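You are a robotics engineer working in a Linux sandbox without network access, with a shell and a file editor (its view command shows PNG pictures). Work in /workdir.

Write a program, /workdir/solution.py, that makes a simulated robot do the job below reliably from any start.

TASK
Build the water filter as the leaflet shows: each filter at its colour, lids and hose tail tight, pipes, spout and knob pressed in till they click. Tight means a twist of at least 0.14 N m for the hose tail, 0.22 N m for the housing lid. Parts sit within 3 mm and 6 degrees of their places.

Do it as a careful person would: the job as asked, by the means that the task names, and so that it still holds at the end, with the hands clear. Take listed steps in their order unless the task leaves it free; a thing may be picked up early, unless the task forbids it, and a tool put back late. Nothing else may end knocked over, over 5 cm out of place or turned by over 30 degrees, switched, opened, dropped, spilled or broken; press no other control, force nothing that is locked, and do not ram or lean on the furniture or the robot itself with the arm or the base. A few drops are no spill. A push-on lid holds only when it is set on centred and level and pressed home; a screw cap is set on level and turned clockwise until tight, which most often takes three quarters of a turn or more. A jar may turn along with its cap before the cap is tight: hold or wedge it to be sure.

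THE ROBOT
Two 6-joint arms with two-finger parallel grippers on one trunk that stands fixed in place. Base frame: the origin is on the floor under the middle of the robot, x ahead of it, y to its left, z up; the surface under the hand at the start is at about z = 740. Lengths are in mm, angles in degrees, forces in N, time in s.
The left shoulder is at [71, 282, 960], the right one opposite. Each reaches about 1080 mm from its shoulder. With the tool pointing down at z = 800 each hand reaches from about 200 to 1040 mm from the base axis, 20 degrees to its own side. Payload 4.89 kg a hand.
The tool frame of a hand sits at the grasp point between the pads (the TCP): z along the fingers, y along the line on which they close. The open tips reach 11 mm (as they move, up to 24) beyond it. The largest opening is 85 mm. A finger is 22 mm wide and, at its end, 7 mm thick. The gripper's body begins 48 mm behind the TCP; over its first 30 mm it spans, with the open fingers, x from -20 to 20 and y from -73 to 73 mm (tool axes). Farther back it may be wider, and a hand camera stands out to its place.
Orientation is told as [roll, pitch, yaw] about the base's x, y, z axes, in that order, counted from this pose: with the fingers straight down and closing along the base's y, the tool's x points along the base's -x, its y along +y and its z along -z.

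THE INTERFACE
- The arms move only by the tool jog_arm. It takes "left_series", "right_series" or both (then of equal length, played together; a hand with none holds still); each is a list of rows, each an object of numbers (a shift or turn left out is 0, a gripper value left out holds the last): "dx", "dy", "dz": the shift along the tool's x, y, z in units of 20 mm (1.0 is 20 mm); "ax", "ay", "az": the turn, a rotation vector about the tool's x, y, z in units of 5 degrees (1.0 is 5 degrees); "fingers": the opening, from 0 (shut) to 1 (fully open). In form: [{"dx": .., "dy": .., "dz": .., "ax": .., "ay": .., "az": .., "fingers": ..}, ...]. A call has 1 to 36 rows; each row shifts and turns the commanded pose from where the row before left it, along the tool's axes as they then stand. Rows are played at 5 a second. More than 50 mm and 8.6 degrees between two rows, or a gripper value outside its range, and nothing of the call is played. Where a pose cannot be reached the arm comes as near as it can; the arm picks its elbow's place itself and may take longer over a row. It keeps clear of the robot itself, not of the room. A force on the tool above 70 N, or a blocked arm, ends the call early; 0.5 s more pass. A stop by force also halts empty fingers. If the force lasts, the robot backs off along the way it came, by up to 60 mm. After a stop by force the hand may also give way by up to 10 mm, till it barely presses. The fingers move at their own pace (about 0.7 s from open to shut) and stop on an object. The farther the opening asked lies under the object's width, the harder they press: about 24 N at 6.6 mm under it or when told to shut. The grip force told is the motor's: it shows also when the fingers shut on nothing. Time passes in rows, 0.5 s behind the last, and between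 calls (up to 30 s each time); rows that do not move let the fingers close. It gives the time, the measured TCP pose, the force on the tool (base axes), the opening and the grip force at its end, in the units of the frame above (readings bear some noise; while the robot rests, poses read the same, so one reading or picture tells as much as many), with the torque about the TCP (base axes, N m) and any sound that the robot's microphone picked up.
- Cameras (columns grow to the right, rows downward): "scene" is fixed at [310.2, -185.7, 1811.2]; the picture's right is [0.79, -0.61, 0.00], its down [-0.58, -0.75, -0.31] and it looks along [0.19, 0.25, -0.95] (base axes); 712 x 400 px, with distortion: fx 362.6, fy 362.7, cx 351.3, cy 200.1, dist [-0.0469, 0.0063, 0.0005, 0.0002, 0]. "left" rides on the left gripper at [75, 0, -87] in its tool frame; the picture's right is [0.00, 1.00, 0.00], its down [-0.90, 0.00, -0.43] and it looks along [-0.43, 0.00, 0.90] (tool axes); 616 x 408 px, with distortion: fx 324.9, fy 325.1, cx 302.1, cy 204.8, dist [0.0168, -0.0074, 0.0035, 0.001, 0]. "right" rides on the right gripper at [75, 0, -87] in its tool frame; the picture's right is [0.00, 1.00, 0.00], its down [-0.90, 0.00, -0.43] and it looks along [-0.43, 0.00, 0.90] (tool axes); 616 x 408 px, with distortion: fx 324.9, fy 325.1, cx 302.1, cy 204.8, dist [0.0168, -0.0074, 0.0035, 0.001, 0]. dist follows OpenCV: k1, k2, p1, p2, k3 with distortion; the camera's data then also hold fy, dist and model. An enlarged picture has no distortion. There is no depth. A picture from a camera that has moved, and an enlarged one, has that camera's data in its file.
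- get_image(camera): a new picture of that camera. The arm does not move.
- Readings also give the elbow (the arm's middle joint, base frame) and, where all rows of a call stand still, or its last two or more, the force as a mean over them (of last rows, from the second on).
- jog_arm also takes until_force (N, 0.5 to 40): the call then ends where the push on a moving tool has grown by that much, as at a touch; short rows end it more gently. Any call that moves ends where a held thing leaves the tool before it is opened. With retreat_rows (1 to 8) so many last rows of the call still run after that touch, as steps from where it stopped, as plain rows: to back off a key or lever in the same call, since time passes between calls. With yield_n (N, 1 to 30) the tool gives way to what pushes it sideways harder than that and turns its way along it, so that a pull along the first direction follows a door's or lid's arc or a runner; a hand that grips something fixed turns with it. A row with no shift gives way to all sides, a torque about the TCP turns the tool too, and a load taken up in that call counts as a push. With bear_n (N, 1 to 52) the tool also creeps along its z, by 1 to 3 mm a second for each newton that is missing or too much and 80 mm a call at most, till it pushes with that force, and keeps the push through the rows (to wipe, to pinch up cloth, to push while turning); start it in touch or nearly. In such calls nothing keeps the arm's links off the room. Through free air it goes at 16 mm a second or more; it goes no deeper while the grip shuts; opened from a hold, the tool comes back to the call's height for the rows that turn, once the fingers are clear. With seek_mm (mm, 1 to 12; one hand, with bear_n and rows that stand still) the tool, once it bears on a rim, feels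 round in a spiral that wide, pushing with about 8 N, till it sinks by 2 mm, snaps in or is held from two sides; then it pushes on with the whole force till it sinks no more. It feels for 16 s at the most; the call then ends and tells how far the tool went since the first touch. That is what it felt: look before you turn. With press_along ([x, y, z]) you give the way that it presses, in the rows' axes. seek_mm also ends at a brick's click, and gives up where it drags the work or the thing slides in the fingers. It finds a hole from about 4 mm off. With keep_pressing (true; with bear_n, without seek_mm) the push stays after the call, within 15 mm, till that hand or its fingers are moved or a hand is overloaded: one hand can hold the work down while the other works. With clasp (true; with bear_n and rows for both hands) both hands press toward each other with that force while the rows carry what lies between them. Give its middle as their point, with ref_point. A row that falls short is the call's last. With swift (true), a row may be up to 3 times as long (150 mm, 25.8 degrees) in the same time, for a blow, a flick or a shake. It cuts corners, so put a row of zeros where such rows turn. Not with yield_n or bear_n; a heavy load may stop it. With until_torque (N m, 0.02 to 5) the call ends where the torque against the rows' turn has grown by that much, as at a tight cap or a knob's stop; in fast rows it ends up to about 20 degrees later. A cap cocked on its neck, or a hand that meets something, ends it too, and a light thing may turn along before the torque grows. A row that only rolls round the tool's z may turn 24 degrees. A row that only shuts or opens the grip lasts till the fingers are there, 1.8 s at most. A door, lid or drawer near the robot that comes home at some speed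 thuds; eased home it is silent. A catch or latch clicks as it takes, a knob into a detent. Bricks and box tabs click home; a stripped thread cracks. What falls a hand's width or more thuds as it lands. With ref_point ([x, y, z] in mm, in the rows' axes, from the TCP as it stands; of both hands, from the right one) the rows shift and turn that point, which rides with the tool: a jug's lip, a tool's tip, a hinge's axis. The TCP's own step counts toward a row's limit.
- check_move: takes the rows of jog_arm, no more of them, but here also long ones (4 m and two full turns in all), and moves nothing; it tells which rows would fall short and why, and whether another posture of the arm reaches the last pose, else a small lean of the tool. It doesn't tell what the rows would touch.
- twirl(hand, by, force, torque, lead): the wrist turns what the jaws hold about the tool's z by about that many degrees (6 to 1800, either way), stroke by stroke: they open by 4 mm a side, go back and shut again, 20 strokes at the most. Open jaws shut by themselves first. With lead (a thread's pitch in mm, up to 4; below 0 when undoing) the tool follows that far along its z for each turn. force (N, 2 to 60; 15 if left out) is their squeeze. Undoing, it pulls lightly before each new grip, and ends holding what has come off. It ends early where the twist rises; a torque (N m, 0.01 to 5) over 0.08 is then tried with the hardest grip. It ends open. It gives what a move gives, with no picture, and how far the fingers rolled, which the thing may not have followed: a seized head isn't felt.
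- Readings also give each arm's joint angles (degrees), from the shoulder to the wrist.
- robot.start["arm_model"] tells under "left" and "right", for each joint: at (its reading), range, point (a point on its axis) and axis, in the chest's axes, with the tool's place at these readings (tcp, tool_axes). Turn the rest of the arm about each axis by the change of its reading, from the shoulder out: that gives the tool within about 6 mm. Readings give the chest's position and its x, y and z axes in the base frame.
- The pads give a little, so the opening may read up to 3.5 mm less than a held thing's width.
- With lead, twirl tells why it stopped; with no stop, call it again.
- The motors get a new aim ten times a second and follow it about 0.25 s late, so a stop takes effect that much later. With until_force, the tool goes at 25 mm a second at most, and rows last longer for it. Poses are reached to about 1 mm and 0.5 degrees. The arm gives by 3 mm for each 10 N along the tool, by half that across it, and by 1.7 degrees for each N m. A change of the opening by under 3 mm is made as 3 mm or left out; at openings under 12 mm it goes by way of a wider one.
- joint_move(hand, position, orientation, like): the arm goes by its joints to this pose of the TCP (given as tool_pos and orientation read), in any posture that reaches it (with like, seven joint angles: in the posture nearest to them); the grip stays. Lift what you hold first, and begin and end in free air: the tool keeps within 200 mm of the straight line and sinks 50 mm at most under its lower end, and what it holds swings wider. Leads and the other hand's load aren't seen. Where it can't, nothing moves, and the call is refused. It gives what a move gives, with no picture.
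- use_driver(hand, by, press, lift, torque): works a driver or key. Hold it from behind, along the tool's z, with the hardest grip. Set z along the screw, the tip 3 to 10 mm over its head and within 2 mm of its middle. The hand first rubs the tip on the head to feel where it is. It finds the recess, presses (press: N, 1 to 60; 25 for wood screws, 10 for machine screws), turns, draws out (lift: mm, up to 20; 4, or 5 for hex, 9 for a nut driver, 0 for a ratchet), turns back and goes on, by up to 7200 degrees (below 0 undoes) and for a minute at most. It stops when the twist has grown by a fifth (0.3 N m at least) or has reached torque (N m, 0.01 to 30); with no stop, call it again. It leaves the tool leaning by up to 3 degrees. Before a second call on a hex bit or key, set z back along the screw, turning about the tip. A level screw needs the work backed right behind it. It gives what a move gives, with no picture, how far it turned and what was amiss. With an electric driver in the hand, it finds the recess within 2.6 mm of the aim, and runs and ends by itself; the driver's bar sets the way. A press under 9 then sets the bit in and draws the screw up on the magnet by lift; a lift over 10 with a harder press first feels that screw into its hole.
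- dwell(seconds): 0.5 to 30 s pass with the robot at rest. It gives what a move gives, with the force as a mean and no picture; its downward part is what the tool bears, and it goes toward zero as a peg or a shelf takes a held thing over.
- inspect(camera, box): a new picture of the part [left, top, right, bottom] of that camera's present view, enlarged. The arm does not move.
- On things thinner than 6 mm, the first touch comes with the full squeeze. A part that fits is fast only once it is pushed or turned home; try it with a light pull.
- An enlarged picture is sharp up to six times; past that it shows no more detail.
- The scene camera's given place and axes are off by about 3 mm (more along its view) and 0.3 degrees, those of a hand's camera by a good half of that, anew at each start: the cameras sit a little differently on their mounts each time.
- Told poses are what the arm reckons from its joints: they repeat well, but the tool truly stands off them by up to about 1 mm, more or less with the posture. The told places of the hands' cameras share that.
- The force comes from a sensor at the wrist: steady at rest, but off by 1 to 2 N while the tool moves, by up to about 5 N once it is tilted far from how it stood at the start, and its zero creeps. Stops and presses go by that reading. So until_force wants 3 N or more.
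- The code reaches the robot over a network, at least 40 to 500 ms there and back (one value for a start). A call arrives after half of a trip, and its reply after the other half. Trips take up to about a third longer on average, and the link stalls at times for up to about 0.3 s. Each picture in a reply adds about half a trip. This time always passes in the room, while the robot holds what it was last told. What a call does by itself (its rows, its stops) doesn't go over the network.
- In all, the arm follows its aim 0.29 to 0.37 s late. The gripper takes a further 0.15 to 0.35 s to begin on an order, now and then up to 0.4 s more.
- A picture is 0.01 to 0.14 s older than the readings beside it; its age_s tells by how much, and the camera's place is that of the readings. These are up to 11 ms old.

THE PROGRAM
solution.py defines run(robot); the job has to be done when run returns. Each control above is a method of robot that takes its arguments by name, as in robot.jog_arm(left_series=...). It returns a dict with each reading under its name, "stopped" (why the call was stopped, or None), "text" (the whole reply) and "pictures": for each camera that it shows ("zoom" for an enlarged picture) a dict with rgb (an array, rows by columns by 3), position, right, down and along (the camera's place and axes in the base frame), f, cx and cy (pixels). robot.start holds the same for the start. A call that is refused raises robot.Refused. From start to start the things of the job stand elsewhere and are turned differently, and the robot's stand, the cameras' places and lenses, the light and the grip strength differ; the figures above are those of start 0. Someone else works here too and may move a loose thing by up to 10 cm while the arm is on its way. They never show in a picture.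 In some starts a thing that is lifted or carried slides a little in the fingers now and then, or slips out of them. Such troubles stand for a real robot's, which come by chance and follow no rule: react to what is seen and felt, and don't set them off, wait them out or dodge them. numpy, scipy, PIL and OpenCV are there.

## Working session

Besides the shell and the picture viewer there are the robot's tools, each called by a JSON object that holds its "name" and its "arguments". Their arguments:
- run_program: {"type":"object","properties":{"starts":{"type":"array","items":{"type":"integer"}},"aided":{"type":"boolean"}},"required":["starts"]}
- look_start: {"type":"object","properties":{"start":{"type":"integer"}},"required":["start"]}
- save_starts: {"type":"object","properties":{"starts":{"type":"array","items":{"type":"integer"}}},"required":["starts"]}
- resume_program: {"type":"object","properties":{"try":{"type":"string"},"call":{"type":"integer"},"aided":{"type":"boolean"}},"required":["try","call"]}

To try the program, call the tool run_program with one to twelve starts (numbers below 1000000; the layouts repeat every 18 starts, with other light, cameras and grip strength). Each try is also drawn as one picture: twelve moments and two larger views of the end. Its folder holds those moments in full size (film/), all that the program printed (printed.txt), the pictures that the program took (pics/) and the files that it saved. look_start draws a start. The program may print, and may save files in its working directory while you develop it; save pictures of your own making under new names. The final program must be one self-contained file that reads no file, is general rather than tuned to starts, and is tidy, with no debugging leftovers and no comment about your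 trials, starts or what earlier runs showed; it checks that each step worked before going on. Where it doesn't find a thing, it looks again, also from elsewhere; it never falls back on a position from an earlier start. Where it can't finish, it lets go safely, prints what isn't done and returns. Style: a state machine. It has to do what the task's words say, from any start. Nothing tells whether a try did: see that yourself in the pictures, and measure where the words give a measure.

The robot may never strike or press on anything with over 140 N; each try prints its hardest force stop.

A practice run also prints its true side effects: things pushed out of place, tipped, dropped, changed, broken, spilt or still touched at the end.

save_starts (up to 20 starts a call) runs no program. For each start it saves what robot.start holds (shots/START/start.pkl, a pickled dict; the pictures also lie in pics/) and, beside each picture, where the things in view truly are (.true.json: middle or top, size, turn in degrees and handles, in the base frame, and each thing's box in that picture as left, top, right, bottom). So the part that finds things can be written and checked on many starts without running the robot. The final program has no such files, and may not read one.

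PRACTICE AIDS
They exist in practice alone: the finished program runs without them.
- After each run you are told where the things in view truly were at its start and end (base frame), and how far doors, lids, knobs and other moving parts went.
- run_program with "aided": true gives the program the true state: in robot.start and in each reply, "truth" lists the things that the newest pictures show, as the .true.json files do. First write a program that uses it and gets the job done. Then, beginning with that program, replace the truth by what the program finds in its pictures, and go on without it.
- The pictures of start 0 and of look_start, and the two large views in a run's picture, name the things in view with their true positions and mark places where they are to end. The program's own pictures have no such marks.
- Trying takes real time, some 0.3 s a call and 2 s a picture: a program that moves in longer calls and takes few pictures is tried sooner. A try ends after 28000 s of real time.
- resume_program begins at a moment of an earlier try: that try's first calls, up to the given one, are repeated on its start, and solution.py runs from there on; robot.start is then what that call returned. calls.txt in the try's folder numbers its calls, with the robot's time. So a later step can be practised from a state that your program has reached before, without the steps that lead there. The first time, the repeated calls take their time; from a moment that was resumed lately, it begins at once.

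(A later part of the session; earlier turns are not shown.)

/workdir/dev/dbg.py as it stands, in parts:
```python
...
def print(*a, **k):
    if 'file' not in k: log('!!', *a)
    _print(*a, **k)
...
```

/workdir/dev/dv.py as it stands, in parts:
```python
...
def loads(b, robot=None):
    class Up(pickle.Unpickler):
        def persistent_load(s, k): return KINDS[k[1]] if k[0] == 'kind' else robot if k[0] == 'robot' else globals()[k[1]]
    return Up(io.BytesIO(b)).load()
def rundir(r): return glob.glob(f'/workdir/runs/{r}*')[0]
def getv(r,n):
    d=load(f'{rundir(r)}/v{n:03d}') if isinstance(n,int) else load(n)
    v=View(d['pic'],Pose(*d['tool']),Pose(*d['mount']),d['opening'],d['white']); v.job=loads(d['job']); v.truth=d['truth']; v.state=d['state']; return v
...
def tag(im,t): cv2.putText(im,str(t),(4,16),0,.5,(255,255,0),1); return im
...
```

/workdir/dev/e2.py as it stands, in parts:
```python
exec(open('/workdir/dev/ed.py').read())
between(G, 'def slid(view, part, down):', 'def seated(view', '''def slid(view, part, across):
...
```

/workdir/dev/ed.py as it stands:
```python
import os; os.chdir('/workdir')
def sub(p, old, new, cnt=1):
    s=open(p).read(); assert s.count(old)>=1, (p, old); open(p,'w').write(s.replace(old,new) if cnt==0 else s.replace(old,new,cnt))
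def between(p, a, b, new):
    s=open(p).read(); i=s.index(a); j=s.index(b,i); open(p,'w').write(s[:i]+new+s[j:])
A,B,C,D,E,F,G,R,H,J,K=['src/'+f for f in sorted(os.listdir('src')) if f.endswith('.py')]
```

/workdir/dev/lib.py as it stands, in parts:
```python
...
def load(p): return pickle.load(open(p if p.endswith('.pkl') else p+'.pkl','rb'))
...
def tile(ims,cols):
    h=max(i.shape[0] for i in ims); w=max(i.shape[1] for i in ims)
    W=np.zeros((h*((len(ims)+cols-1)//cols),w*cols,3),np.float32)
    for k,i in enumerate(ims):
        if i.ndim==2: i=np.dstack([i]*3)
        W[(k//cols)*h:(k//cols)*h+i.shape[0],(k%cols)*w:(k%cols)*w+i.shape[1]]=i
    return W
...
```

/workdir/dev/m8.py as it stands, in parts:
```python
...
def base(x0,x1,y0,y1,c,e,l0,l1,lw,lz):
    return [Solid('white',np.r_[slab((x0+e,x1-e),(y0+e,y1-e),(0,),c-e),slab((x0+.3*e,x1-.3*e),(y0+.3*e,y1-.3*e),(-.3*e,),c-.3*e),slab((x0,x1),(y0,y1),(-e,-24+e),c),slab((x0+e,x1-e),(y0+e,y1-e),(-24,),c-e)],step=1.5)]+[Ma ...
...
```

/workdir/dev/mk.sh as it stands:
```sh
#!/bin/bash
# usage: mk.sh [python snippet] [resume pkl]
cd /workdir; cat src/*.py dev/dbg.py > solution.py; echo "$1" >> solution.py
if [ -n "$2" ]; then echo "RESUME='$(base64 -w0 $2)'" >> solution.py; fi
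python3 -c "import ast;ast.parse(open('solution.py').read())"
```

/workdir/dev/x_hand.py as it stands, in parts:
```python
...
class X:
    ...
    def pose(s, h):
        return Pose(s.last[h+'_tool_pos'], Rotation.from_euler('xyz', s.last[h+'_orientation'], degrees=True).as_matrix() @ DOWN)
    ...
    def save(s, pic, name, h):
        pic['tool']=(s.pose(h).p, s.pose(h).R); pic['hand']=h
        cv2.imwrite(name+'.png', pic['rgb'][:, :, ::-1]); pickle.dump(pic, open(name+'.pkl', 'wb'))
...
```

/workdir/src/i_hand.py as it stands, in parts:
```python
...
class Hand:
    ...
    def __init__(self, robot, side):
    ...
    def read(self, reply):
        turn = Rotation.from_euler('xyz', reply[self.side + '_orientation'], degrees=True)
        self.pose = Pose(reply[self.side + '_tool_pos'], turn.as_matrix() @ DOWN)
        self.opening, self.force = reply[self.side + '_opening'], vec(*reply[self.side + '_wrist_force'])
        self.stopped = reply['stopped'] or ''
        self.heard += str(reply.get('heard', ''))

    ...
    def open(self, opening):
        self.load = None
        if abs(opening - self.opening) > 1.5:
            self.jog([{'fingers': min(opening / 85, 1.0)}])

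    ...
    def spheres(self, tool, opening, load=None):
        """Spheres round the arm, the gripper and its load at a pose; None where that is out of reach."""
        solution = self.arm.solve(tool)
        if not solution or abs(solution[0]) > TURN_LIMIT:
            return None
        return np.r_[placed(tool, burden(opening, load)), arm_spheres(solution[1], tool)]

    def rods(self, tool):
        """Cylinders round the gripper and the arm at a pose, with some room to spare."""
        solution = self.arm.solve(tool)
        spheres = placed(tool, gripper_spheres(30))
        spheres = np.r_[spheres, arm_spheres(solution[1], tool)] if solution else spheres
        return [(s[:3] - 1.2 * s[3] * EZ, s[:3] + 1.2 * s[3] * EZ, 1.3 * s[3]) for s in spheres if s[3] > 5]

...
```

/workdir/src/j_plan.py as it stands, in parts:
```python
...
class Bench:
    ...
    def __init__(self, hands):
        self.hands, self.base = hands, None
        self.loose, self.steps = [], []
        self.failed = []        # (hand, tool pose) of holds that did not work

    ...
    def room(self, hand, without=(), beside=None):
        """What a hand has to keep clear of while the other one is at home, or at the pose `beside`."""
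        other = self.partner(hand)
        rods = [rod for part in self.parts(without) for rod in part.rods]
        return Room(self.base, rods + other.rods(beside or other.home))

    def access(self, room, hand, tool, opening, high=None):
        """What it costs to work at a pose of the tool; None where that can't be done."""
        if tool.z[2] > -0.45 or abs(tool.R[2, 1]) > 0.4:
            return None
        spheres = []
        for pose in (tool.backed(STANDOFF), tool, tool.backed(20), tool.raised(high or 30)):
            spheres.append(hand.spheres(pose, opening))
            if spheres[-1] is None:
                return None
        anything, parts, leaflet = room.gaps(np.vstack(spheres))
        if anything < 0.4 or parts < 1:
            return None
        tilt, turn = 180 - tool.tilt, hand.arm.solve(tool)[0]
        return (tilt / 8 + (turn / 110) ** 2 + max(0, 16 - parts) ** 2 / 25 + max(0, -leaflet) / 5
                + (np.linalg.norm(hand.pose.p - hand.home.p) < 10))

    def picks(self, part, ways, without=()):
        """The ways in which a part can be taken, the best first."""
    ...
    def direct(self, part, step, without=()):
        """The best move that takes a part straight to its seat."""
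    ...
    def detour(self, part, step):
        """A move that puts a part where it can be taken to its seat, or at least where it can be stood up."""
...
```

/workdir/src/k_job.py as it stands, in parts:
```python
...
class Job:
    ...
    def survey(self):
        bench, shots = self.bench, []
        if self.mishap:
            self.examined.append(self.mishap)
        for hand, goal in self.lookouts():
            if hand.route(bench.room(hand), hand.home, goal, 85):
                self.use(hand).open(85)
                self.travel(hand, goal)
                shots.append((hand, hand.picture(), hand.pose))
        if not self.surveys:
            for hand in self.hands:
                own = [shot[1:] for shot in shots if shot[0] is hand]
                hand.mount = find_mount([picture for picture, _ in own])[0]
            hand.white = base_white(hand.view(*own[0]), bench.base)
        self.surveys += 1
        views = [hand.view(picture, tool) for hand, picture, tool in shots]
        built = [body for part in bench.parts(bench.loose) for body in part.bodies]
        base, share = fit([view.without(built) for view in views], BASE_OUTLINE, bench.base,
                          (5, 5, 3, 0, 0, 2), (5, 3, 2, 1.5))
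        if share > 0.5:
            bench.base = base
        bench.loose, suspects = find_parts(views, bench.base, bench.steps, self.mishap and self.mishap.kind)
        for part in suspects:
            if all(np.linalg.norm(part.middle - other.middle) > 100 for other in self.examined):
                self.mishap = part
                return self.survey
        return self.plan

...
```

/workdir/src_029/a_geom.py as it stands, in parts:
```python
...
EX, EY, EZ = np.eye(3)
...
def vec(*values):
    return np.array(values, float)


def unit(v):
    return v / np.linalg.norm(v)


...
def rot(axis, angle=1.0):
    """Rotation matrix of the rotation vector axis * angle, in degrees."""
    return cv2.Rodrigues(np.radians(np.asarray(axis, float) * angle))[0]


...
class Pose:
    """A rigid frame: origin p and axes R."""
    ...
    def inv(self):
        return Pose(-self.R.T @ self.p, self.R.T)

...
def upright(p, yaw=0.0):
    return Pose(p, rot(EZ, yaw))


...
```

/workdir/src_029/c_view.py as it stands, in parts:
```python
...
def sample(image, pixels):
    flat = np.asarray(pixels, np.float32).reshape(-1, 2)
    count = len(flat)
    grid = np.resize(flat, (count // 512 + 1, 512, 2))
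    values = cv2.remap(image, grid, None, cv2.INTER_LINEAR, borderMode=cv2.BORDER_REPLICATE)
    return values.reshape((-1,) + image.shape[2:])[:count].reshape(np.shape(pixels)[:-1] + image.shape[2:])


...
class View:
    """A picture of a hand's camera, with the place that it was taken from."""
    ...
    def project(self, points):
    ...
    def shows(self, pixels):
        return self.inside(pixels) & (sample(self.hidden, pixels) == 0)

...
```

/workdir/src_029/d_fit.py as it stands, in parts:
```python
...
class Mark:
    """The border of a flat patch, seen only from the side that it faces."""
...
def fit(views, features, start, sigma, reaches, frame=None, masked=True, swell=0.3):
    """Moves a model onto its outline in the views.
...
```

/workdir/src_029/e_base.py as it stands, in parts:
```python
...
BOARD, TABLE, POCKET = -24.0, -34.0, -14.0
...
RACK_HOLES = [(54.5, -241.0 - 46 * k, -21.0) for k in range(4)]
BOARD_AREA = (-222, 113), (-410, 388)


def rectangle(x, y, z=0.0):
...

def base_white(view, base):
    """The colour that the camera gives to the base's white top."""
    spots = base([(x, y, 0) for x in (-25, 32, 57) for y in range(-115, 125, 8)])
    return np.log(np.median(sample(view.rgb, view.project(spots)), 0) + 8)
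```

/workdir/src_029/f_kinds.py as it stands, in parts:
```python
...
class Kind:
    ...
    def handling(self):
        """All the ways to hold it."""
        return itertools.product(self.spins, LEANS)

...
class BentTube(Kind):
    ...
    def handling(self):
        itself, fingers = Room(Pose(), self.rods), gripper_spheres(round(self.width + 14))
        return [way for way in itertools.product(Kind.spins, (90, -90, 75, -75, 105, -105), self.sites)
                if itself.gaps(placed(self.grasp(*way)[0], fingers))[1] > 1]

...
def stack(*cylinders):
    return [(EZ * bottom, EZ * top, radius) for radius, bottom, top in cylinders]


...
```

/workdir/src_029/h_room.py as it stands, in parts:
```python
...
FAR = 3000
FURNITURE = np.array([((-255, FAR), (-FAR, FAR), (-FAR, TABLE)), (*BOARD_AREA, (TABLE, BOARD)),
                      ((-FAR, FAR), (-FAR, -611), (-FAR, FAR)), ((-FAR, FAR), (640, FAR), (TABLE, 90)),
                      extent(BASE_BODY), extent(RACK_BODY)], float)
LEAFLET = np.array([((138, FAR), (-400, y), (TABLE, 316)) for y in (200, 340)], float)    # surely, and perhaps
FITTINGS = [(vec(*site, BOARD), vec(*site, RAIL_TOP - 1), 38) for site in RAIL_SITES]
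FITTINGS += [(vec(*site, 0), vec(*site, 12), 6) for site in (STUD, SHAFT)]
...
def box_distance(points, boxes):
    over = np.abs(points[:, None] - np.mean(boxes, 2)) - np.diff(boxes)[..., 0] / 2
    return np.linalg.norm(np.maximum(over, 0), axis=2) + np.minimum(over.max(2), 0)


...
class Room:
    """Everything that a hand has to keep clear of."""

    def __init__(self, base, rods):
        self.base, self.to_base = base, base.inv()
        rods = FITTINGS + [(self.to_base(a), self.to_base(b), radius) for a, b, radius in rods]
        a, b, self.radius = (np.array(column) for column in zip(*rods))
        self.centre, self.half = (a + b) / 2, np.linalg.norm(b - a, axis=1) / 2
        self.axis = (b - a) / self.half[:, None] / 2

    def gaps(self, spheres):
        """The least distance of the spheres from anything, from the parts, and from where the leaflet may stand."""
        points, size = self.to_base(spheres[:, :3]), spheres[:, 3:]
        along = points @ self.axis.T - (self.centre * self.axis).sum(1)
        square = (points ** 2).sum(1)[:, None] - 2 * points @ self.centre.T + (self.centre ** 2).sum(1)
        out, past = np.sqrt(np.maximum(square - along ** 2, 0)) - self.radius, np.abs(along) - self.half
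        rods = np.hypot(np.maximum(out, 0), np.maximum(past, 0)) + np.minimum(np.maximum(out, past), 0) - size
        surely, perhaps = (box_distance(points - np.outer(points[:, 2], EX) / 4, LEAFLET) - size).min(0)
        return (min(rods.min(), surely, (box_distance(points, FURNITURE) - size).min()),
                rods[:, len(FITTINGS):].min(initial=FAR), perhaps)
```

```bash
cd /workdir && python3 - <<'EOF'
import json,glob
t=json.load(open('/workdir/shots/0/pics/000_scene.true.json')); print(type(t), len(t)); print([x['name'] for x in (t if isinstance(t,list) else t['things'])])
EOF
cat > dev/x1.py <<'EOF'
exec(open('/workdir/dev/dv.py').read())
runs=sorted(glob.glob('/workdir/runs/0[12]*/v0*.pkl'))
seen={}
for d in sorted(glob.glob('/workdir/runs/02[5-7]*')):
    s=int(d.split('start')[1])
    if s%18 not in seen and len(glob.glob(d+'/v0[0-3]*.pkl'))>8: seen[s%18]=d
print(len(seen)); pickle.dump(seen,open('/workdir/dev/layouts.pkl','wb'))
d=seen[16]; fs=sorted(glob.glob(d+'/v0*.pkl'))[:8]
vs=[getv(None,f) for f in fs]; print([(f[-8:],v.state) for f,v in zip(fs,vs)])
save(tile([v.rgb[::-1,::-1]*1.2 for v in vs],3))
EOF
python3 dev/x1.py
```

```text
<class 'dict'> 2
['drip cup', 'filter housing', 'sediment filter', 'housing seal', 'filter housing', 'carbon filter', 'housing seal', 'filter housing', 'mineral filter', 'housing seal', 'hose tail', 'flow knob', 'housing lid', 'link pipe', 'housing lid', 'link pipe']
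18
[('v005.pkl', 'find_base'), ('v007.pkl', 'survey'), ('v009.pkl', 'survey'), ('v011.pkl', 'survey'), ('v013.pkl', 'survey'), ('v016.pkl', 'survey'), ('v018.pkl', 'survey'), ('v020.pkl', 'survey')]
```

View /workdir/dev/v.png

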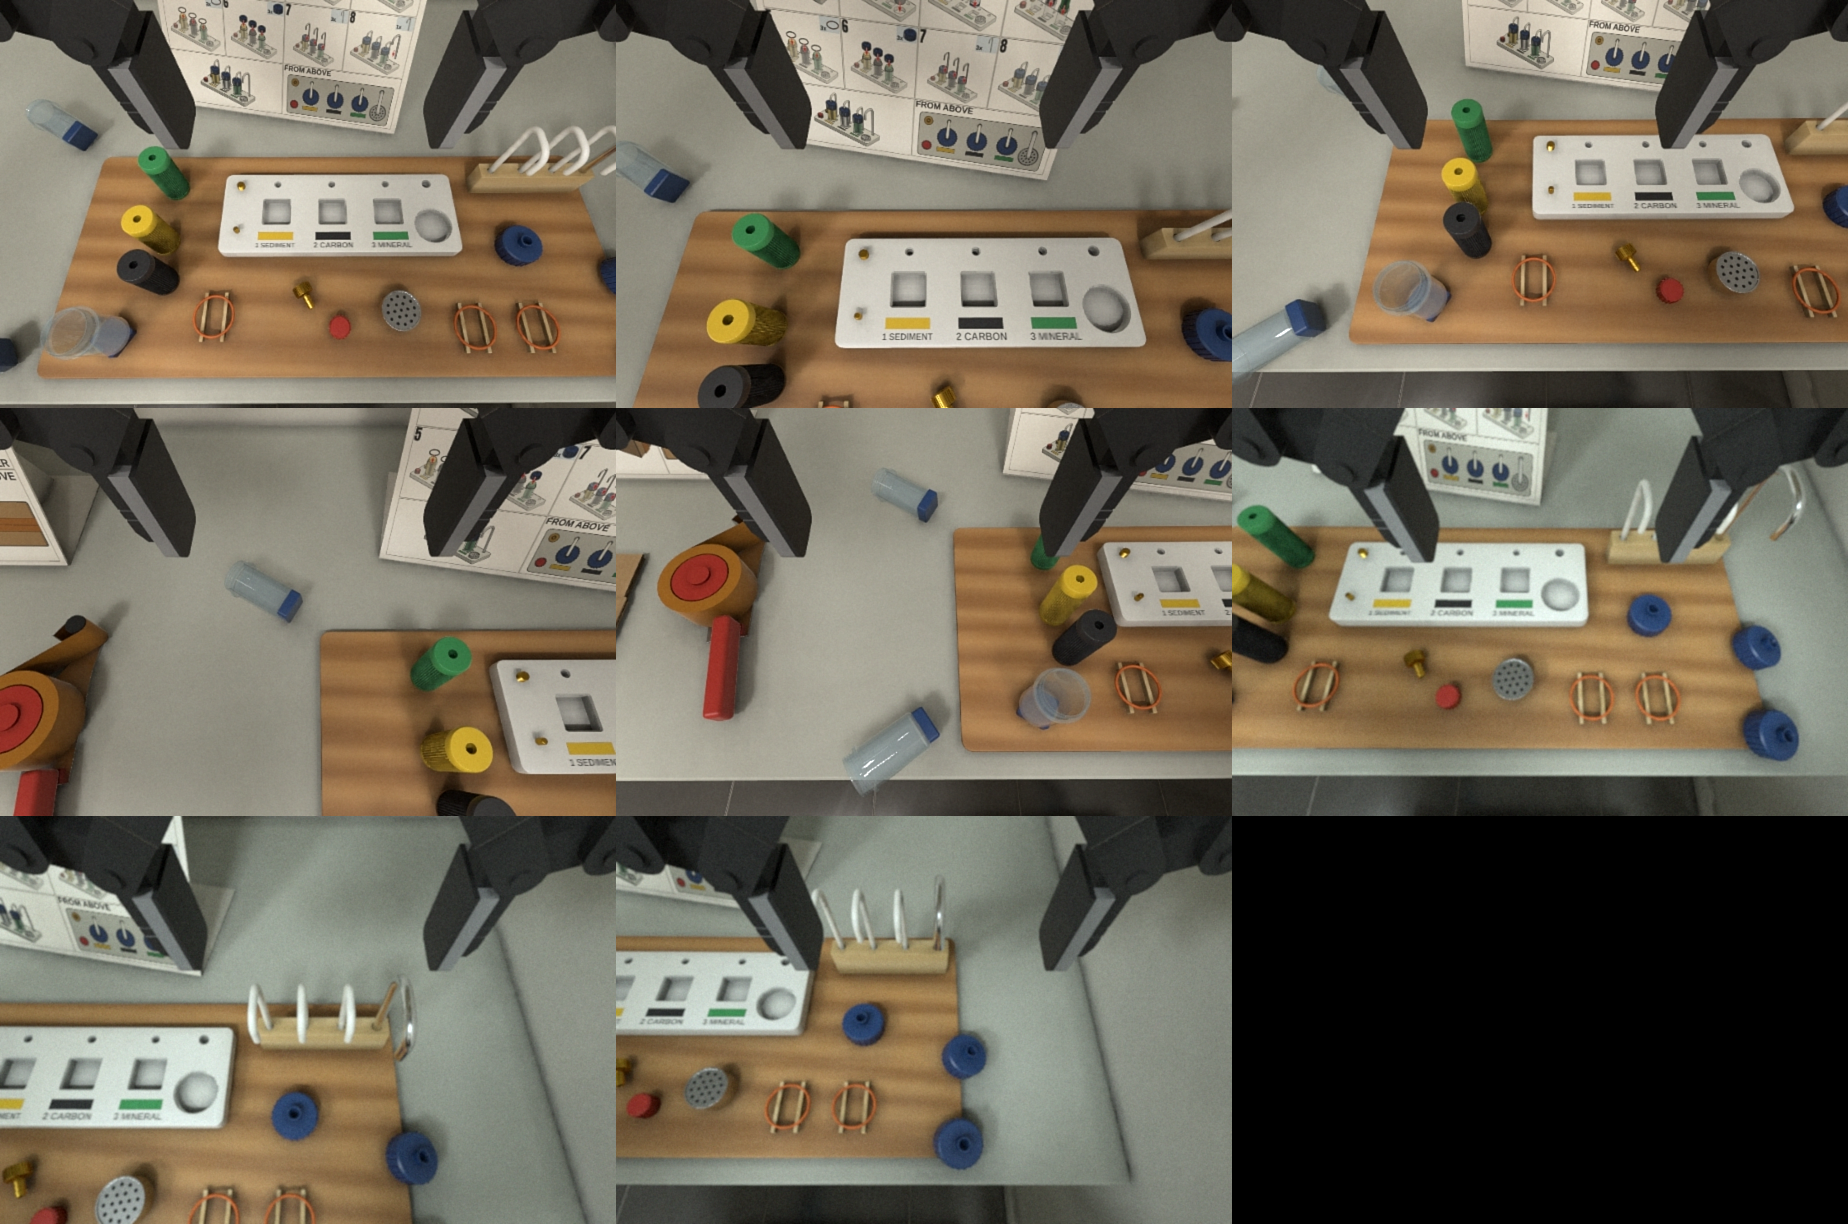

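```bash
cd /workdir && cat > dev/x2.py <<'EOF'
exec(open('/workdir/dev/dv.py').read())
seen=pickle.load(open('/workdir/dev/layouts.pkl','rb'))
def survey_views(d):
    fs=sorted(glob.glob(d+'/v0*.pkl')); vs=[]
    for f in fs:
        r=load(f)
        if r['state']=='survey': vs.append((f,r))
        elif vs: last=getv(None,f); break
    job=last.job; out=[]
    for f,r in vs:
        side=loads(r['job']).hand.side; h=[h for h in job.hands if h.side==side][0]
        out.append(View(r['pic'],Pose(*r['tool']),h.mount,r['opening'],h.white))
    return out,job
if __name__=='__main__':
    ims=[]
    for k in sorted(seen):
        views,job=survey_views(seen[k]); base=job.bench.base
        X,Y=np.meshgrid(np.arange(320,100,-2.),np.arange(400,-440,-2.),indexing='ij')
        P=base(np.dstack([X,Y,0*X+TABLE])); tot=0;cnt=1e-3
        for v in views:
            px=v.project(P); s=v.shows(px)[...,None]; tot=tot+np.exp(sample(v.log,px))*s; cnt=cnt+s
        ims.append(tag(np.ascontiguousarray(tot/cnt*220),k))
    save(tile(ims,3))
EOF
python3 dev/x2.py
```

```text
(no output)
```

View /workdir/dev/v.png

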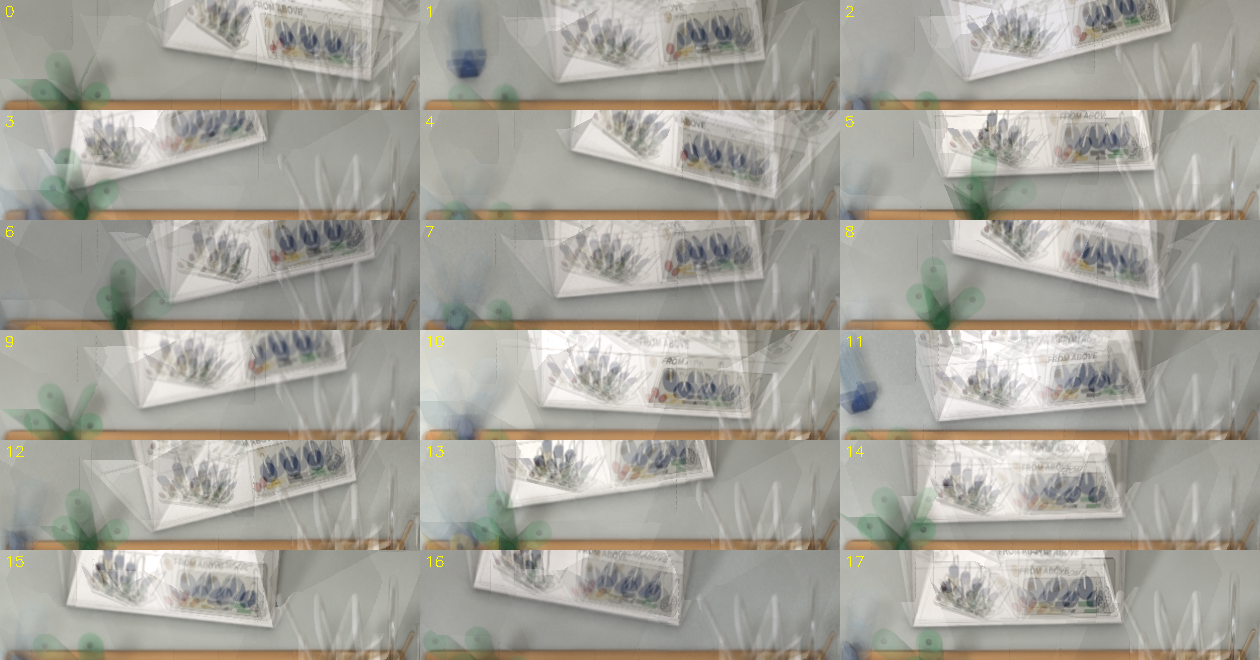

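```bash
cd /workdir && cat > dev/e3.py <<'EOF'
exec(open('/workdir/dev/ed.py').read())
sub(E, '''def base_white(view, base):''', '''def spot_leaflet(views, base):
    """The frame at the middle of the leaflet's foot, where its paper stands out from the table."""
    cells, guesses = np.mgrid[126:300:3, -450:410:8, :1].reshape(3, 58, -1).transpose(1, 2, 0), []
    for yaw in range(-22, 23):
        ground, total, count = (base * upright(EZ * TABLE, yaw))(cells), 0, 0.5
        for view in views:
            pixels = view.project(ground)
            seen, light = view.shows(pixels), sample(view.log[..., 0], pixels)
            seen = seen[2:] & seen[:-2]
            total, count = total + np.clip(light[2:] - light[:-2], -0.2, 0.2) * seen, count + seen
        edge = ndimage.uniform_filter1d(total / count, round(LEAFLET_WIDTH / 8), mode='constant')
        row, column = np.unravel_index(edge.argmax(), edge.shape)
        guesses.append((edge.max(), upright(ground[row + 1, column], base.yaw + yaw)))
    return max(guesses, key=lambda guess: guess[0])[1]


def base_white(view, base):''')
sub(E, '''BOARD_AREA = (-222, 113), (-410, 388)
''', '''BOARD_AREA = (-222, 113), (-410, 388)
LEAFLET_WIDTH = 415
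''')
EOF
python3 dev/e3.py; cat > dev/x3.py <<'EOF'
__name__='x'
exec(open('/workdir/dev/x2.py').read())
import time
part=int(sys.argv[1]); res=[]
for n,d in enumerate(sorted(glob.glob('/workdir/runs/02[5-7]*')+glob.glob('/workdir/runs/030*')+glob.glob('/workdir/runs/02[0-2]*'))):
    if n%2!=part or len(glob.glob(d+'/v0[0-3]*.pkl'))<9: continue
    try: views,job=survey_views(d)
    except Exception as e: continue
    if len(views)<5: continue
    base=job.bench.base; t=time.time(); L=spot_leaflet(views,base); t=time.time()-t
    one=spot_leaflet([getv(None,sorted(glob.glob(d+'/v0*.pkl'))[0])],base)
    sides=[Mark('white',np.array([(0,s*207.5,0),(0,s*207.5,300),(0,s*200,300),(0,s*200,0)],float),step=4) for s in (-1,1)]
    class S:
        cue='white'
        def edges(self,eye):
            return np.concatenate([np.stack([np.linspace(a,b,60),np.tile(unit(vec(*b)-a),(60,1)),np.tile(o,(60,1))]) for a,b,o in (((0,207.5,0),(0,207.5,300),EY),((0,-207.5,0),(0,-207.5,300),-EY),((0,-207,0),(0,207,0),-EZ))],1)
    f,share=max((fit(views,[S()],L*Pose(R=rot(EY,a)),(2,6,0,0,6,1),(10,7,5,3,2),L) for a in (15,22,29)),key=lambda r:r[1])
    r=base.inv()*L; o=base.inv()*one
    res.append((int(d.split('start')[1])%18,d[-12:],r.p[:2].round(),round(r.yaw),o.p[:2].round(),round(o.yaw),round(f.tilt,1),round(share,2),round(t,1)))
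pickle.dump(res,open(f'/workdir/dev/leaf{part}.pkl','wb'))
EOF
(OMP_NUM_THREADS=1 python3 dev/x3.py 0 & OMP_NUM_THREADS=1 python3 dev/x3.py 1; wait); python3 - <<'EOF'
import pickle,numpy as np
res=sorted(sum((pickle.load(open(f'/workdir/dev/leaf{p}.pkl','rb')) for p in (0,1)),[]),key=lambda r:r[:2])
for k in range(18):
    r=[x for x in res if x[0]==k]
    print(k,len(r),' | '.join(f'{x[2][0]:.0f},{x[2][1]:.0f},{x[3]} ({x[4][0]:.0f},{x[4][1]:.0f},{x[5]}) {x[6]}/{x[7]}' for x in r[:4]))
print(np.mean([x[8] for x in res]))
EOF
```

```text
0 2 195,-130,-9 (196,-122,-9) 24.2/0.72 | 195,-130,-9 (196,-118,-10) 25.3/0.77
1 3 177,-80,6 (156,76,8) 23.9/0.68 | 177,-80,6 (161,47,6) 23.4/0.56 | 176,-72,6 (159,77,8) 24.5/0.61
2 3 209,-57,14 (206,-58,14) 22.5/0.65 | 209,-57,14 (206,-53,13) 21.6/0.59 | 209,-57,14 (209,-57,14) 30.7/0.71
3 3 207,74,14 (212,67,14) 30.7/0.54 | 207,74,14 (207,74,14) 30.1/0.67 | 207,74,14 (212,67,14) 31.0/0.63
4 2 192,-104,-13 (194,-92,-14) 27.0/0.8 | 193,-96,-13 (198,-89,-13) 25.6/0.6
5 3 196,-19,2 (193,-11,2) 22.6/0.6 | 193,-19,2 (193,-19,2) 23.3/0.63 | 193,-19,2 (196,-19,2) 23.6/0.64
6 2 200,-145,13 (195,-140,12) 28.4/0.55 | 200,-145,13 (197,-132,12) 28.3/0.68
7 3 184,-74,5 (180,-26,5) 24.5/0.78 | 184,-74,5 (180,-23,6) 23.7/0.76 | 184,-74,5 (183,-66,5) 24.2/0.83
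8 3 210,-26,-13 (210,-22,-12) 27.7/0.72 | 211,-18,-13 (216,-11,-13) 29.1/0.8 | 210,-26,-13 (214,-19,-13) 26.3/0.67
9 4 203,-85,11 (206,-79,10) 21.9/0.7 | 203,-85,11 (198,-78,11) 24.6/0.75 | 203,-85,11 (203,-80,10) 24.4/0.6 | 206,-84,11 (204,-76,11) 22.5/0.61
10 2 156,-53,-4 (156,-53,-4) 25.6/0.61 | 157,-50,-3 (159,-53,-4) 26.3/0.63
11 2 156,4,5 (157,-4,5) 27.4/0.7 | 156,4,5 (160,-4,5) 30.1/0.68
12 1 187,-104,14 (180,-64,14) 26.9/0.76
13 3 215,20,8 (214,28,8) 34.1/0.48 | 215,20,8 (211,28,8) 34.7/0.57 | 215,20,8 (214,28,8) 32.7/0.58
14 2 161,44,2 (161,65,1) 30.4/0.45 | 163,52,2 (160,52,2) 25.4/0.53
15 2 188,67,-6 (185,67,-6) 30.5/0.7 | 188,67,-6 (186,64,-7) 30.4/0.79
16 3 208,91,-10 (207,51,-10) 35.6/0.56 | 208,91,-10 (210,88,-11) 30.7/0.61 | 208,91,-10 (200,44,-10) 34.9/0.61
17 1 173,49,1 (173,49,1) 30.5/0.69
0.23409090909090902
```

```bash
cd /workdir && cat > dev/e4.py <<'EOF'
exec(open('/workdir/dev/ed.py').read())
between(R, 'LEAFLET = np.array', 'FITTINGS = [(vec', '''LEAFLET = np.array([((-8, FAR), vec(-1, 1) * (LEAFLET_WIDTH / 2 + 15), (0, 350))])      # it leans back by 1 in 3 or more
UNSEEN = Pose(EX * FAR)
''')
sub(R, '''    def __init__(self, base, rods):
        self.base, self.to_base = base, base.inv()
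''', '''    def __init__(self, base, rods, leaflet=UNSEEN):
        self.base, self.to_base, self.to_leaflet = base, base.inv(), leaflet.inv()
''')
sub(R, '''from the parts, and from where the leaflet may stand."""''', '''from the parts, and from the leaflet."""''')
sub(R, '''        surely, perhaps = (box_distance(points - np.outer(points[:, 2], EX) / 4, LEAFLET) - size).min(0)
        return (min(rods.min(), surely, (box_distance(points, FURNITURE) - size).min()),
                rods[:, len(FITTINGS):].min(initial=FAR), perhaps)''', '''        near = self.to_leaflet(spheres[:, :3])
        leaflet = (box_distance(near - np.outer(near[:, 2], EX) / 3, LEAFLET) - size).min()
        return (min(rods.min(), leaflet, (box_distance(points, FURNITURE) - size).min()),
                rods[:, len(FITTINGS):].min(initial=FAR), leaflet)''')
sub(J, 'self.hands, self.base = hands, None', 'self.hands, self.base, self.leaflet = hands, None, UNSEEN')
sub(J, 'return Room(self.base, rods + other.rods(beside or other.home))', 'return Room(self.base, rods + other.rods(beside or other.home), self.leaflet)')
sub(J, 'max(0, -leaflet) / 5', 'max(0, 25 - leaflet) / 5')
sub(K, '''            bench.base = base
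        bench.loose, suspects''', '''            bench.base = base
        bench.leaflet = spot_leaflet(views, bench.base)
        bench.loose, suspects''')
EOF
python3 dev/e4.py; awk 'length>120{print FILENAME": "FNR}' src/*.py; cat > dev/x4.py <<'EOF'
__name__='x'
exec(open('/workdir/dev/x2.py').read())
import time
for r,lo in (('027_start357',0),('027_start358',1)):
    d=rundir(r); fs=sorted(glob.glob(d+'/s*_plan.pkl'))
    views,job0=survey_views(d)
    lines=open(d+'/log.txt').read().split('\n'); k=[i for i,l in enumerate(lines) if 'fallen housing' in l or 'fallen mineral filter 1.33' in l][0]
    n=int([l for l in lines[k:] if l.startswith('[')][0][1:].split(']')[0])
    _,now,b=pickle.load(open(f'{d}/s{n:03d}_plan.pkl','rb')); job=loads(b); bench=job.bench
    bench.leaflet=spot_leaflet(views,bench.base); print(r,n,bench.base.inv()(bench.leaflet.p).round())
    step=job.step
    for s in [s for s in bench.steps if not s.done and s.kind is step.kind][:1]:
        for part in [p for p in bench.loose if p.kind is step.kind]:
            print(part.kind.name,bench.base.inv()(part.middle).round(),round(part.pose.tilt),len(bench.picks(part,part.kind.handling())))
            t=time.time(); m=bench.direct(part,s) or bench.detour(part,s); print('  ',m and (m.hand.side,m.spin,m.lean,round(m.cost,1),round(m.goal.tilt)),round(time.time()-t,1))
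EOF
python3 dev/x4.py
```

```text
src/h_room.py: 9
027_start357 153 [188.  67. -34.]
housing [-164.  320.   29.] 0 376
   ('right', 0, 0, np.float64(0.1), 0) 2.1
housing [ 75. 358.  28.] 0 208
   ('left', 270, 0, np.float64(2.0), 0) 1.2
housing [148.  99.   3.] 81 19
   ('right', 0, -90, np.float64(1.6), 87) 2.2
027_start358 283 [208.  96. -34.]
mineral filter [183.  92.  14.] 0 215
   ('right', 0, 0, np.float64(5.4), 0) 2.7
```

```bash
cd /workdir && python3 - <<'EOF'
exec(open('/workdir/dev/ed.py').read())
between(R,'LEAFLET = np.array','UNSEEN','''LEAFLET = np.array([((-8, FAR), vec(-1, 1) * (LEAFLET_WIDTH / 2 + 15), (0, 350))])      # but it leans back
''')
EOF
sed -n 200,235p runs/027_start357/log.txt | grep "^\[\|!!"; sed -n 435,470p runs/027_start358/log.txt | grep "^\[\|!!"; ls runs/027_start357/s1[2-5]* runs/027_start358/s2[5-8]*; grep -c . runs/027_start357/calls.txt; sed -n 128,134p runs/027_start357/calls.txt | cut -c1-150
```

```text
[127] CARRY gap 21.6 off [-24.3, 254.0]
!! Trouble: (injected) the housing slipped out of the fingers.
[129] RECOVER 
[131] SURVEY 
[153] PLAN 
[256] CARRY gap -0.1 off [51.0, 336.5]
!! Trouble: (injected) the mineral filter slipped out of the fingers.
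[258] RECOVER 
[259] SURVEY 
[283] PLAN 
runs/027_start357/s122_grasp.pkl
runs/027_start357/s127_carry.pkl
runs/027_start357/s129_recover.pkl
runs/027_start357/s131_survey.pkl
runs/027_start357/s153_approach.pkl
runs/027_start357/s153_plan.pkl
runs/027_start357/s156_grasp.pkl
runs/027_start358/s251_grasp.pkl
runs/027_start358/s256_carry.pkl
runs/027_start358/s258_recover.pkl
runs/027_start358/s259_survey.pkl
runs/027_start358/s283_dislodge.pkl
runs/027_start358/s283_plan.pkl
runs/027_start358/s283_recover.pkl
runs/027_start358/s283_survey.pkl
827
128 314.1 s jog_arm
129 315.9 s jog_arm
130 317.3 s jog_arm
131 319.0 s jog_arm
132 320.4 s jog_arm
133 322.2 s jog_arm
134 322.4 s get_image
```

```bash
cd /workdir && dev/mk.sh "Bench.leaflet=UNSEEN
STOP=lambda j,n: j.bench.steps[5].done" runs/027_start357/s131_survey.pkl; echo ok
```

```text
ok
```

{"name": "resume_program", "arguments": {"try": "027_start357", "call": 131, "aided": true}}

```text
start 357: the program ran to its end; ended at 622 s after 135 calls; force stops 0; side effects: none; picture: runs/031_start357/film.png
truly, at the start (base frame, mm): drip cup middle [607.0, -159.0, 763.0], turned -96.0 degrees; filter housing middle [806.0, 278.0, 802.0], turned -100.0 degrees; sediment filter middle [660.0, 154.0, 798.0], turned 126.0 degrees; housing seal middle [581.0, 85.0, 761.0], turned -90.0 degrees; filter housing middle [708.0, 260.0, 802.0], turned 180.0 degrees; carbon filter middle [597.0, 172.0, 798.0], turned -90.0 degrees; housing seal middle [566.0, -268.0, 761.0], turned -90.0 degrees; filter housing middle [567.0, 241.0, 802.0], turned 160.0 degrees; mineral filter middle [772.0, 124.0, 798.0], turned 180.0 degrees; housing seal middle [566.0, -352.0, 761.0], turned -90.0 degrees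; hose tail middle [609.0, 19.0, 763.0], turned 100.0 degrees; flow knob middle [575.0, -56.0, 760.0], turned 92.0 degrees; housing lid middle [663.0, -340.0, 768.0], turned 96.0 degrees; link pipe middle [761.0, -321.0, 835.0], turned -90.0 degrees; housing lid middle [661.0, -430.0, 768.0], turned -90.0 degrees; link pipe middle [761.0, -367.0, 835.0], turned -90.0 degrees
truly, at the end (base frame, mm): drip cup middle [708.0, -230.0, 773.0], turned -112.0 degrees; filter housing middle [731.0, -80.0, 812.0], turned -180.0 degrees; sediment filter middle [660.0, 154.0, 798.0], turned 126.0 degrees; housing seal middle [581.0, 85.0, 761.0], turned -90.0 degrees; filter housing middle [731.0, -165.0, 812.0], turned -90.0 degrees; carbon filter middle [597.0, 172.0, 798.0], turned -90.0 degrees; housing seal middle [566.0, -268.0, 761.0], turned -90.0 degrees; filter housing middle [731.0, 5.0, 812.0], turned 90.0 degrees; mineral filter middle [624.0, -229.0, 798.0], turned 145.0 degrees; housing seal middle [566.0, -352.0, 761.0], turned -90.0 degrees; hose tail middle [773.0, 62.0, 792.0], turned -175.0 degrees; flow knob middle [699.0, 62.0, 785.0], turned 92.0 degrees; housing lid middle [663.0, -340.0, 768.0], turned 96.0 degrees; link pipe middle [761.0, -321.0, 835.0], turned -90.0 degrees; housing lid middle [661.0, -430.0, 768.0], turned -90.0 degrees; link pipe middle [761.0, -367.0, 835.0], turned -90.0 degrees
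Trouble: the housing is not where it was.
undone [6, 7, 8, 9, 10, 11, 12, 13, 14, 15, 16, 17, 18]
```

```bash
cd /workdir && grep "APPROACH\|!!\|gauge\|sight\|check" runs/031_start357/log.txt | cut -c1-200; dev/mk.sh "Bench.leaflet=UNSEEN
STOP=lambda j,n: j.bench.steps[8].done" runs/027_start358/s259_survey.pkl
```

```text
[153] APPROACH housing right spin 0 lean 0 cost 0.1 drop 0.0 seat from [565.5, 240.5, 803.2] to [729.3, 4.7, 760.6]
    sight 1.19 [0.3, -0.6, -0.0] [-0.0, 0.0, 0.1] err [-0.8, -0.5, 1.2] tilt 0.0/0
    gauge 0.83 vs nominal [0.4, 0.1, 0.6] [0.0, -0.7, -0.0] err [-0.6, -0.6, 1.7] tilt 0.6/0
    gauge 0.47 vs nominal [0.5, -0.0, 0.4] [-0.0, -0.8, -0.0] err [-1.6, 0.6, 1.1] tilt 0.3/1
    gauge 0.51 vs nominal [0.4, -0.0, 0.4] [-0.0, -0.8, -0.0] err [-1.2, 0.7, 1.2] tilt 0.3/1
    check 0.36 [-0.0, 0.2, 0.5] 0.6 err [-1.2, 0.8, 1.0] tilt 0.6/0 | goal err [-0.7, 1.0, 0.5] tilt 0.0/0
[170] APPROACH housing left spin 300 lean 0 cost 2.1 drop 0.0 seat from [804.4, 277.3, 802.7] to [730.4, -79.0, 760.5]
    sight 1.09 [0.4, -0.9, 0.0] [0.0, 0.0, 0.3] err [-0.7, -0.4, 0.7] tilt 0.0/0
    gauge 0.71 vs nominal [0.0, -0.2, -0.3] [-0.3, -0.1, 0.0] err [-0.3, -0.9, 0.8] tilt 0.2/0
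    gauge 0.44 vs nominal [0.1, -0.1, -0.6] [-0.3, -0.2, 0.0] err [-0.4, 0.2, 1.5] tilt 0.1/0
    gauge 0.44 vs nominal [-0.3, 0.6, -0.6] [0.2, 0.1, -0.0] err [-0.5, 1.0, -0.0] tilt 0.6/0
    check 0.34 [0.0, -0.1, 3.8] 0.3 err [-0.3, 0.6, 4.3] tilt 0.3/0 | goal err [-0.5, 0.5, 0.4] tilt 0.0/0
[188] APPROACH housing left spin 345 lean -90 cost 3.5 drop 0.0 aside from [877.0, 19.4, 778.2] to [548.6, -53.2, 773.9]
    sight 0.77 [6.2, -3.2, 4.7] [0.8, -5.9, -4.9] err [3.6, -4.2, -1.9] tilt 74.5/78
[191] APPROACH housing left spin 180 lean 90 cost 7.1 drop 0.0 aside from [881.6, 15.8, 778.1] to [638.5, -105.3, 773.9]
    sight 0.75 [-5.6, 2.3, -2.1] [-1.5, 3.4, -0.0] err [0.8, -0.4, -0.3] tilt 78.0/78
[193] APPROACH housing left spin 345 lean -90 cost 8.6 drop 0.0 aside from [878.8, 19.6, 779.7] to [548.6, -53.2, 773.9]
    sight 0.64 [5.3, -1.6, 3.4] [1.3, -6.6, 1.7] err [3.7, -3.1, 1.2] tilt 71.3/78
!! Trouble: the housing is not where it was.
[220] APPROACH housing right spin 0 lean -90 cost 6.3 drop 0.0 aside from [877.7, 19.4, 778.7] to [547.7, -105.8, 774.0]
    sight 0.89 [4.8, 1.5, 3.7] [-0.5, -6.8, 0.2] err [2.6, 1.4, 0.6] tilt 73.0/78
[223] APPROACH housing right spin 165 lean 90 cost 6.1 drop 0.0 aside from [880.6, 21.4, 780.6] to [637.7, -54.0, 774.0]
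    sight 0.75 [-1.8, -2.0, -1.8] [-1.2, 1.2, -0.6] err [0.7, 0.5, 0.8] tilt 74.2/78
    gauge 0.64 vs nominal [-2.3, 0.8, -0.3] [0.6, 1.7, 0.0] err [-0.8, 0.9, 2.3] tilt 75.6/78
    gauge 0.59 vs nominal [-2.4, 0.7, -0.3] [0.8, 2.9, 0.0] err [-0.5, -0.3, 2.0] tilt 88.4/90
[236] APPROACH housing right spin 165 lean 30 cost 10.9 drop 0.0 aside from [592.7, -79.9, 776.7] to [592.7, -79.9, 750.5]
    sight 0.83 [0.1, 0.4, -0.1] [0.2, -0.0, -0.0] err [-2.1, -0.1, 0.7] tilt 87.0/87
    gauge 0.58 vs nominal [-0.1, 0.1, -1.1] [0.3, 1.0, -0.0] err [0.1, 0.2, 0.1] tilt 88.0/87
    gauge 0.78 vs nominal [0.8, -0.1, -1.6] [0.2, 0.4, -0.1] err [-0.7, 0.1, 1.3] tilt 0.2/0
[250] APPROACH housing right spin 135 lean 0 cost 0.1 drop 0.0 seat from [592.7, -79.9, 802.5] to [729.6, -165.0, 760.5]
    sight 1.14 [-1.5, 0.8, -0.0] [-0.0, 0.0, -2.2] err [0.2, 0.6, 0.5] tilt 0.0/0
    gauge 0.76 vs nominal [0.8, -1.1, 1.3] [-0.7, -0.6, -0.0] err [-0.4, 0.6, 1.5] tilt 1.1/0
    gauge 0.43 vs nominal [0.6, -0.9, -0.6] [-0.5, -0.4, -0.0] err [0.1, 0.4, -0.5] tilt 0.6/1
    gauge 0.36 vs nominal [0.6, -0.9, -0.6] [-0.5, -0.4, -0.0] err [-0.3, 0.1, -0.3] tilt 0.1/1
    check 0.30 [0.0, 0.1, 1.6] 0.8 err [-1.4, -0.2, 2.0] tilt 0.8/0 | goal err [-0.7, -0.1, 0.4] tilt 0.0/0
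!! undone [6, 7, 8, 9, 10, 11, 12, 13, 14, 15, 16, 17, 18]
```

{"name": "resume_program", "arguments": {"try": "027_start358", "call": 259, "aided": true}}

```text
start 358: the program ran to its end; ended at 684 s after 68 calls; force stops 0; side effects: none; picture: runs/032_start358/film.png
truly, at the start (base frame, mm): drip cup middle [486.0, -118.0, 763.0], turned 160.0 degrees; filter housing middle [800.0, 439.0, 766.0], turned 148.0 degrees; sediment filter middle [589.0, 222.0, 798.0], turned -90.0 degrees; housing seal middle [481.0, 135.0, 761.0], turned -90.0 degrees; filter housing middle [409.0, 442.0, 766.0], turned -146.0 degrees; carbon filter middle [530.0, 213.0, 798.0], turned -91.0 degrees; housing seal middle [466.0, -218.0, 761.0], turned -90.0 degrees; filter housing middle [456.0, 265.0, 802.0], turned 59.0 degrees; mineral filter middle [681.0, 222.0, 798.0], turned -90.0 degrees; housing seal middle [466.0, -302.0, 761.0], turned -90.0 degrees; hose tail middle [506.0, 9.0, 763.0], turned 133.0 degrees; flow knob middle [466.0, -36.0, 760.0], turned 75.0 degrees; housing lid middle [579.0, -305.0, 768.0], turned -23.0 degrees; link pipe middle [661.0, -271.0, 835.0], turned -90.0 degrees; housing lid middle [532.0, -447.0, 767.0], turned -158.0 degrees; link pipe middle [661.0, -317.0, 835.0], turned -90.0 degrees
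truly, at the end (base frame, mm): drip cup middle [608.0, -180.0, 773.0], turned 161.0 degrees; filter housing middle [631.0, -115.0, 812.0], turned 90.0 degrees; sediment filter middle [631.0, 56.0, 826.0], turned -19.0 degrees; housing seal middle [481.0, 135.0, 761.0], turned -90.0 degrees; filter housing middle [631.0, -30.0, 812.0], turned 0.0 degrees; carbon filter middle [629.0, -30.0, 826.0], turned -111.0 degrees; housing seal middle [466.0, -218.0, 761.0], turned -90.0 degrees; filter housing middle [631.0, 55.0, 812.0], turned 0.0 degrees; mineral filter middle [630.0, -116.0, 826.0], turned 49.0 degrees; housing seal middle [466.0, -302.0, 761.0], turned -90.0 degrees; hose tail middle [673.0, 112.0, 792.0], turned 46.0 degrees; flow knob middle [599.0, 112.0, 785.0], turned 75.0 degrees; housing lid middle [579.0, -305.0, 768.0], turned -23.0 degrees; link pipe middle [661.0, -271.0, 835.0], turned -90.0 degrees; housing lid middle [532.0, -447.0, 767.0], turned -158.0 degrees; link pipe middle [661.0, -317.0, 835.0], turned -90.0 degrees
undone [9, 10, 11, 12, 13, 14, 15, 16, 17, 18]
```

```bash
cd /workdir && grep "APPROACH\|!!\|gauge\|sight\|check" runs/032_start358/log.txt | cut -c1-200; cat src/*.py > solution.py; python3 -c "import ast;ast.parse(open('solution.py').read())"; python3 -m pyflakes solution.py 2>&1 | head
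```

```text
[283] APPROACH mineral filter left spin 180 lean 135 cost 18.2 drop 0.0 aside from [813.7, 60.2, 788.8] to [493.2, -78.9, 770.9]
    sight 1.31 [-1.4, -1.7, 0.7] [-0.0, -0.0, 0.8] err [-1.2, 0.5, 0.1] tilt 179.0/180
    gauge 0.97 vs nominal [-0.1, 0.0, 0.3] [-0.0, 0.1, -0.0] err [-0.4, -0.1, -0.8] tilt 178.8/180
    gauge 0.99 vs nominal [0.0, 0.0, 0.3] [-0.0, 0.1, -0.0] err [-0.8, -0.1, 0.6] tilt 89.9/89
[298] APPROACH mineral filter left spin 180 lean 55 cost 11.7 drop 0.0 aside from [493.3, -30.9, 770.9] to [493.3, -30.9, 750.6]
    sight 1.39 [0.3, 1.1, 0.5] [0.0, -0.0, 0.0] err [-0.8, 0.5, 0.6] tilt 90.0/90
    gauge 0.99 vs nominal [0.4, 0.1, -1.1] [0.1, -0.1, 0.0] err [-0.7, -1.3, -0.7] tilt 90.0/90
    gauge 0.94 vs nominal [0.8, -0.1, -1.6] [-0.0, -0.2, 0.0] err [-0.7, 1.1, -1.1] tilt 0.2/0
[311] APPROACH mineral filter left spin 240 lean 0 cost 5.1 drop 7.5 seat from [493.3, -30.9, 798.6] to [630.2, -116.2, 778.6]
    sight 1.41 [-0.4, 0.7, -0.2] [0.0, 0.0, 0.0] err [-1.4, -0.3, 0.4] tilt 0.0/0
    gauge 0.98 vs nominal [-0.4, -0.4, -0.1] [-0.5, 0.3, 0.0] err [-1.1, 0.5, -0.2] tilt 0.6/0
    gauge 0.92 vs nominal [-0.3, -0.4, -0.2] [-0.4, 0.2, 0.0] err [-0.5, -0.6, 0.4] tilt 0.3/0
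    gauge 0.9 vs nominal [-0.2, -0.3, -0.2] [-0.3, 0.2, 0.0] err [-0.5, 0.2, -0.7] tilt 0.4/1
    check 0.66 [-0.1, -0.2, -2.1] 0.5 err [-0.4, -0.5, -1.6] tilt 0.5/0 | goal err [0.0, 0.0, 0.5] tilt 0.0/0
!! undone [9, 10, 11, 12, 13, 14, 15, 16, 17, 18]
python3.13: No module named pyflakes
```

```bash
cd /workdir && dev/mk.sh "Bench.leaflet=UNSEEN
_aim=Job.aim
ONCE=[1]
def aim(self):
    r=_aim(self)
    if ONCE: ONCE.pop(); raise Trouble('injected')
    return r
Job.aim=aim
STOP=lambda j,n: j.bench.steps[3].done" runs/030_start401/s106_carry.pkl
```

```text
(no output)
```

{"name": "resume_program", "arguments": {"try": "030_start401", "call": 106, "aided": true}}

```text
start 401: the program ran to its end; ended at 442 s after 88 calls; force stops 0; side effects: none; picture: runs/033_start401/film.png
truly, at the start (base frame, mm): drip cup middle [446.0, -85.0, 763.0], turned -90.0 degrees; filter housing middle [667.0, 401.0, 802.0], turned -119.0 degrees; sediment filter middle [539.0, 272.0, 798.0], turned -90.0 degrees; housing seal middle [431.0, 185.0, 761.0], turned -90.0 degrees; filter housing middle [360.0, 172.0, 802.0], turned 1.0 degrees; carbon filter middle [447.0, 272.0, 798.0], turned -90.0 degrees; housing seal middle [416.0, -168.0, 761.0], turned -90.0 degrees; filter housing middle [389.0, 362.0, 802.0], turned 142.0 degrees; mineral filter middle [689.0, 141.0, 798.0], turned 171.0 degrees; housing seal middle [416.0, -252.0, 761.0], turned -90.0 degrees; hose tail middle [456.0, 31.0, 763.0], turned 75.0 degrees; flow knob middle [406.0, -11.0, 760.0], turned 86.0 degrees; housing lid middle [499.0, -243.0, 768.0], turned -68.0 degrees; link pipe middle [611.0, -221.0, 835.0], turned -90.0 degrees; housing lid middle [511.0, -330.0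, 768.0], turned -90.0 degrees; link pipe middle [611.0, -267.0, 835.0], turned -90.0 degrees
truly, at the end (base frame, mm): drip cup middle [558.0, -129.0, 773.0], turned -105.0 degrees; filter housing middle [667.0, 401.0, 802.0], turned -119.0 degrees; sediment filter middle [539.0, 272.0, 798.0], turned -90.0 degrees; housing seal middle [431.0, 185.0, 761.0], turned -90.0 degrees; filter housing middle [581.0, 105.0, 812.0], turned 1.0 degrees; carbon filter middle [447.0, 272.0, 798.0], turned -90.0 degrees; housing seal middle [416.0, -168.0, 761.0], turned -90.0 degrees; filter housing middle [389.0, 362.0, 802.0], turned 142.0 degrees; mineral filter middle [474.0, -129.0, 798.0], turned 171.0 degrees; housing seal middle [416.0, -252.0, 761.0], turned -90.0 degrees; hose tail middle [623.0, 162.0, 792.0], turned -160.0 degrees; flow knob middle [549.0, 162.0, 785.0], turned 99.0 degrees; housing lid middle [499.0, -243.0, 768.0], turned -68.0 degrees; link pipe middle [611.0, -221.0, 835.0], turned -90.0 degrees; housing lid middle [511.0, -330.0, 768.0], turned -90.0 degrees; link pipe middle [611.0, -267.0, 835.0], turned -90.0 degrees
Trouble: the housing slipped out of the fingers.
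Trouble: injected.
undone [4, 5, 6, 7, 8, 9, 10, 11, 12, 13, 14, 15, 16, 17, 18]
```

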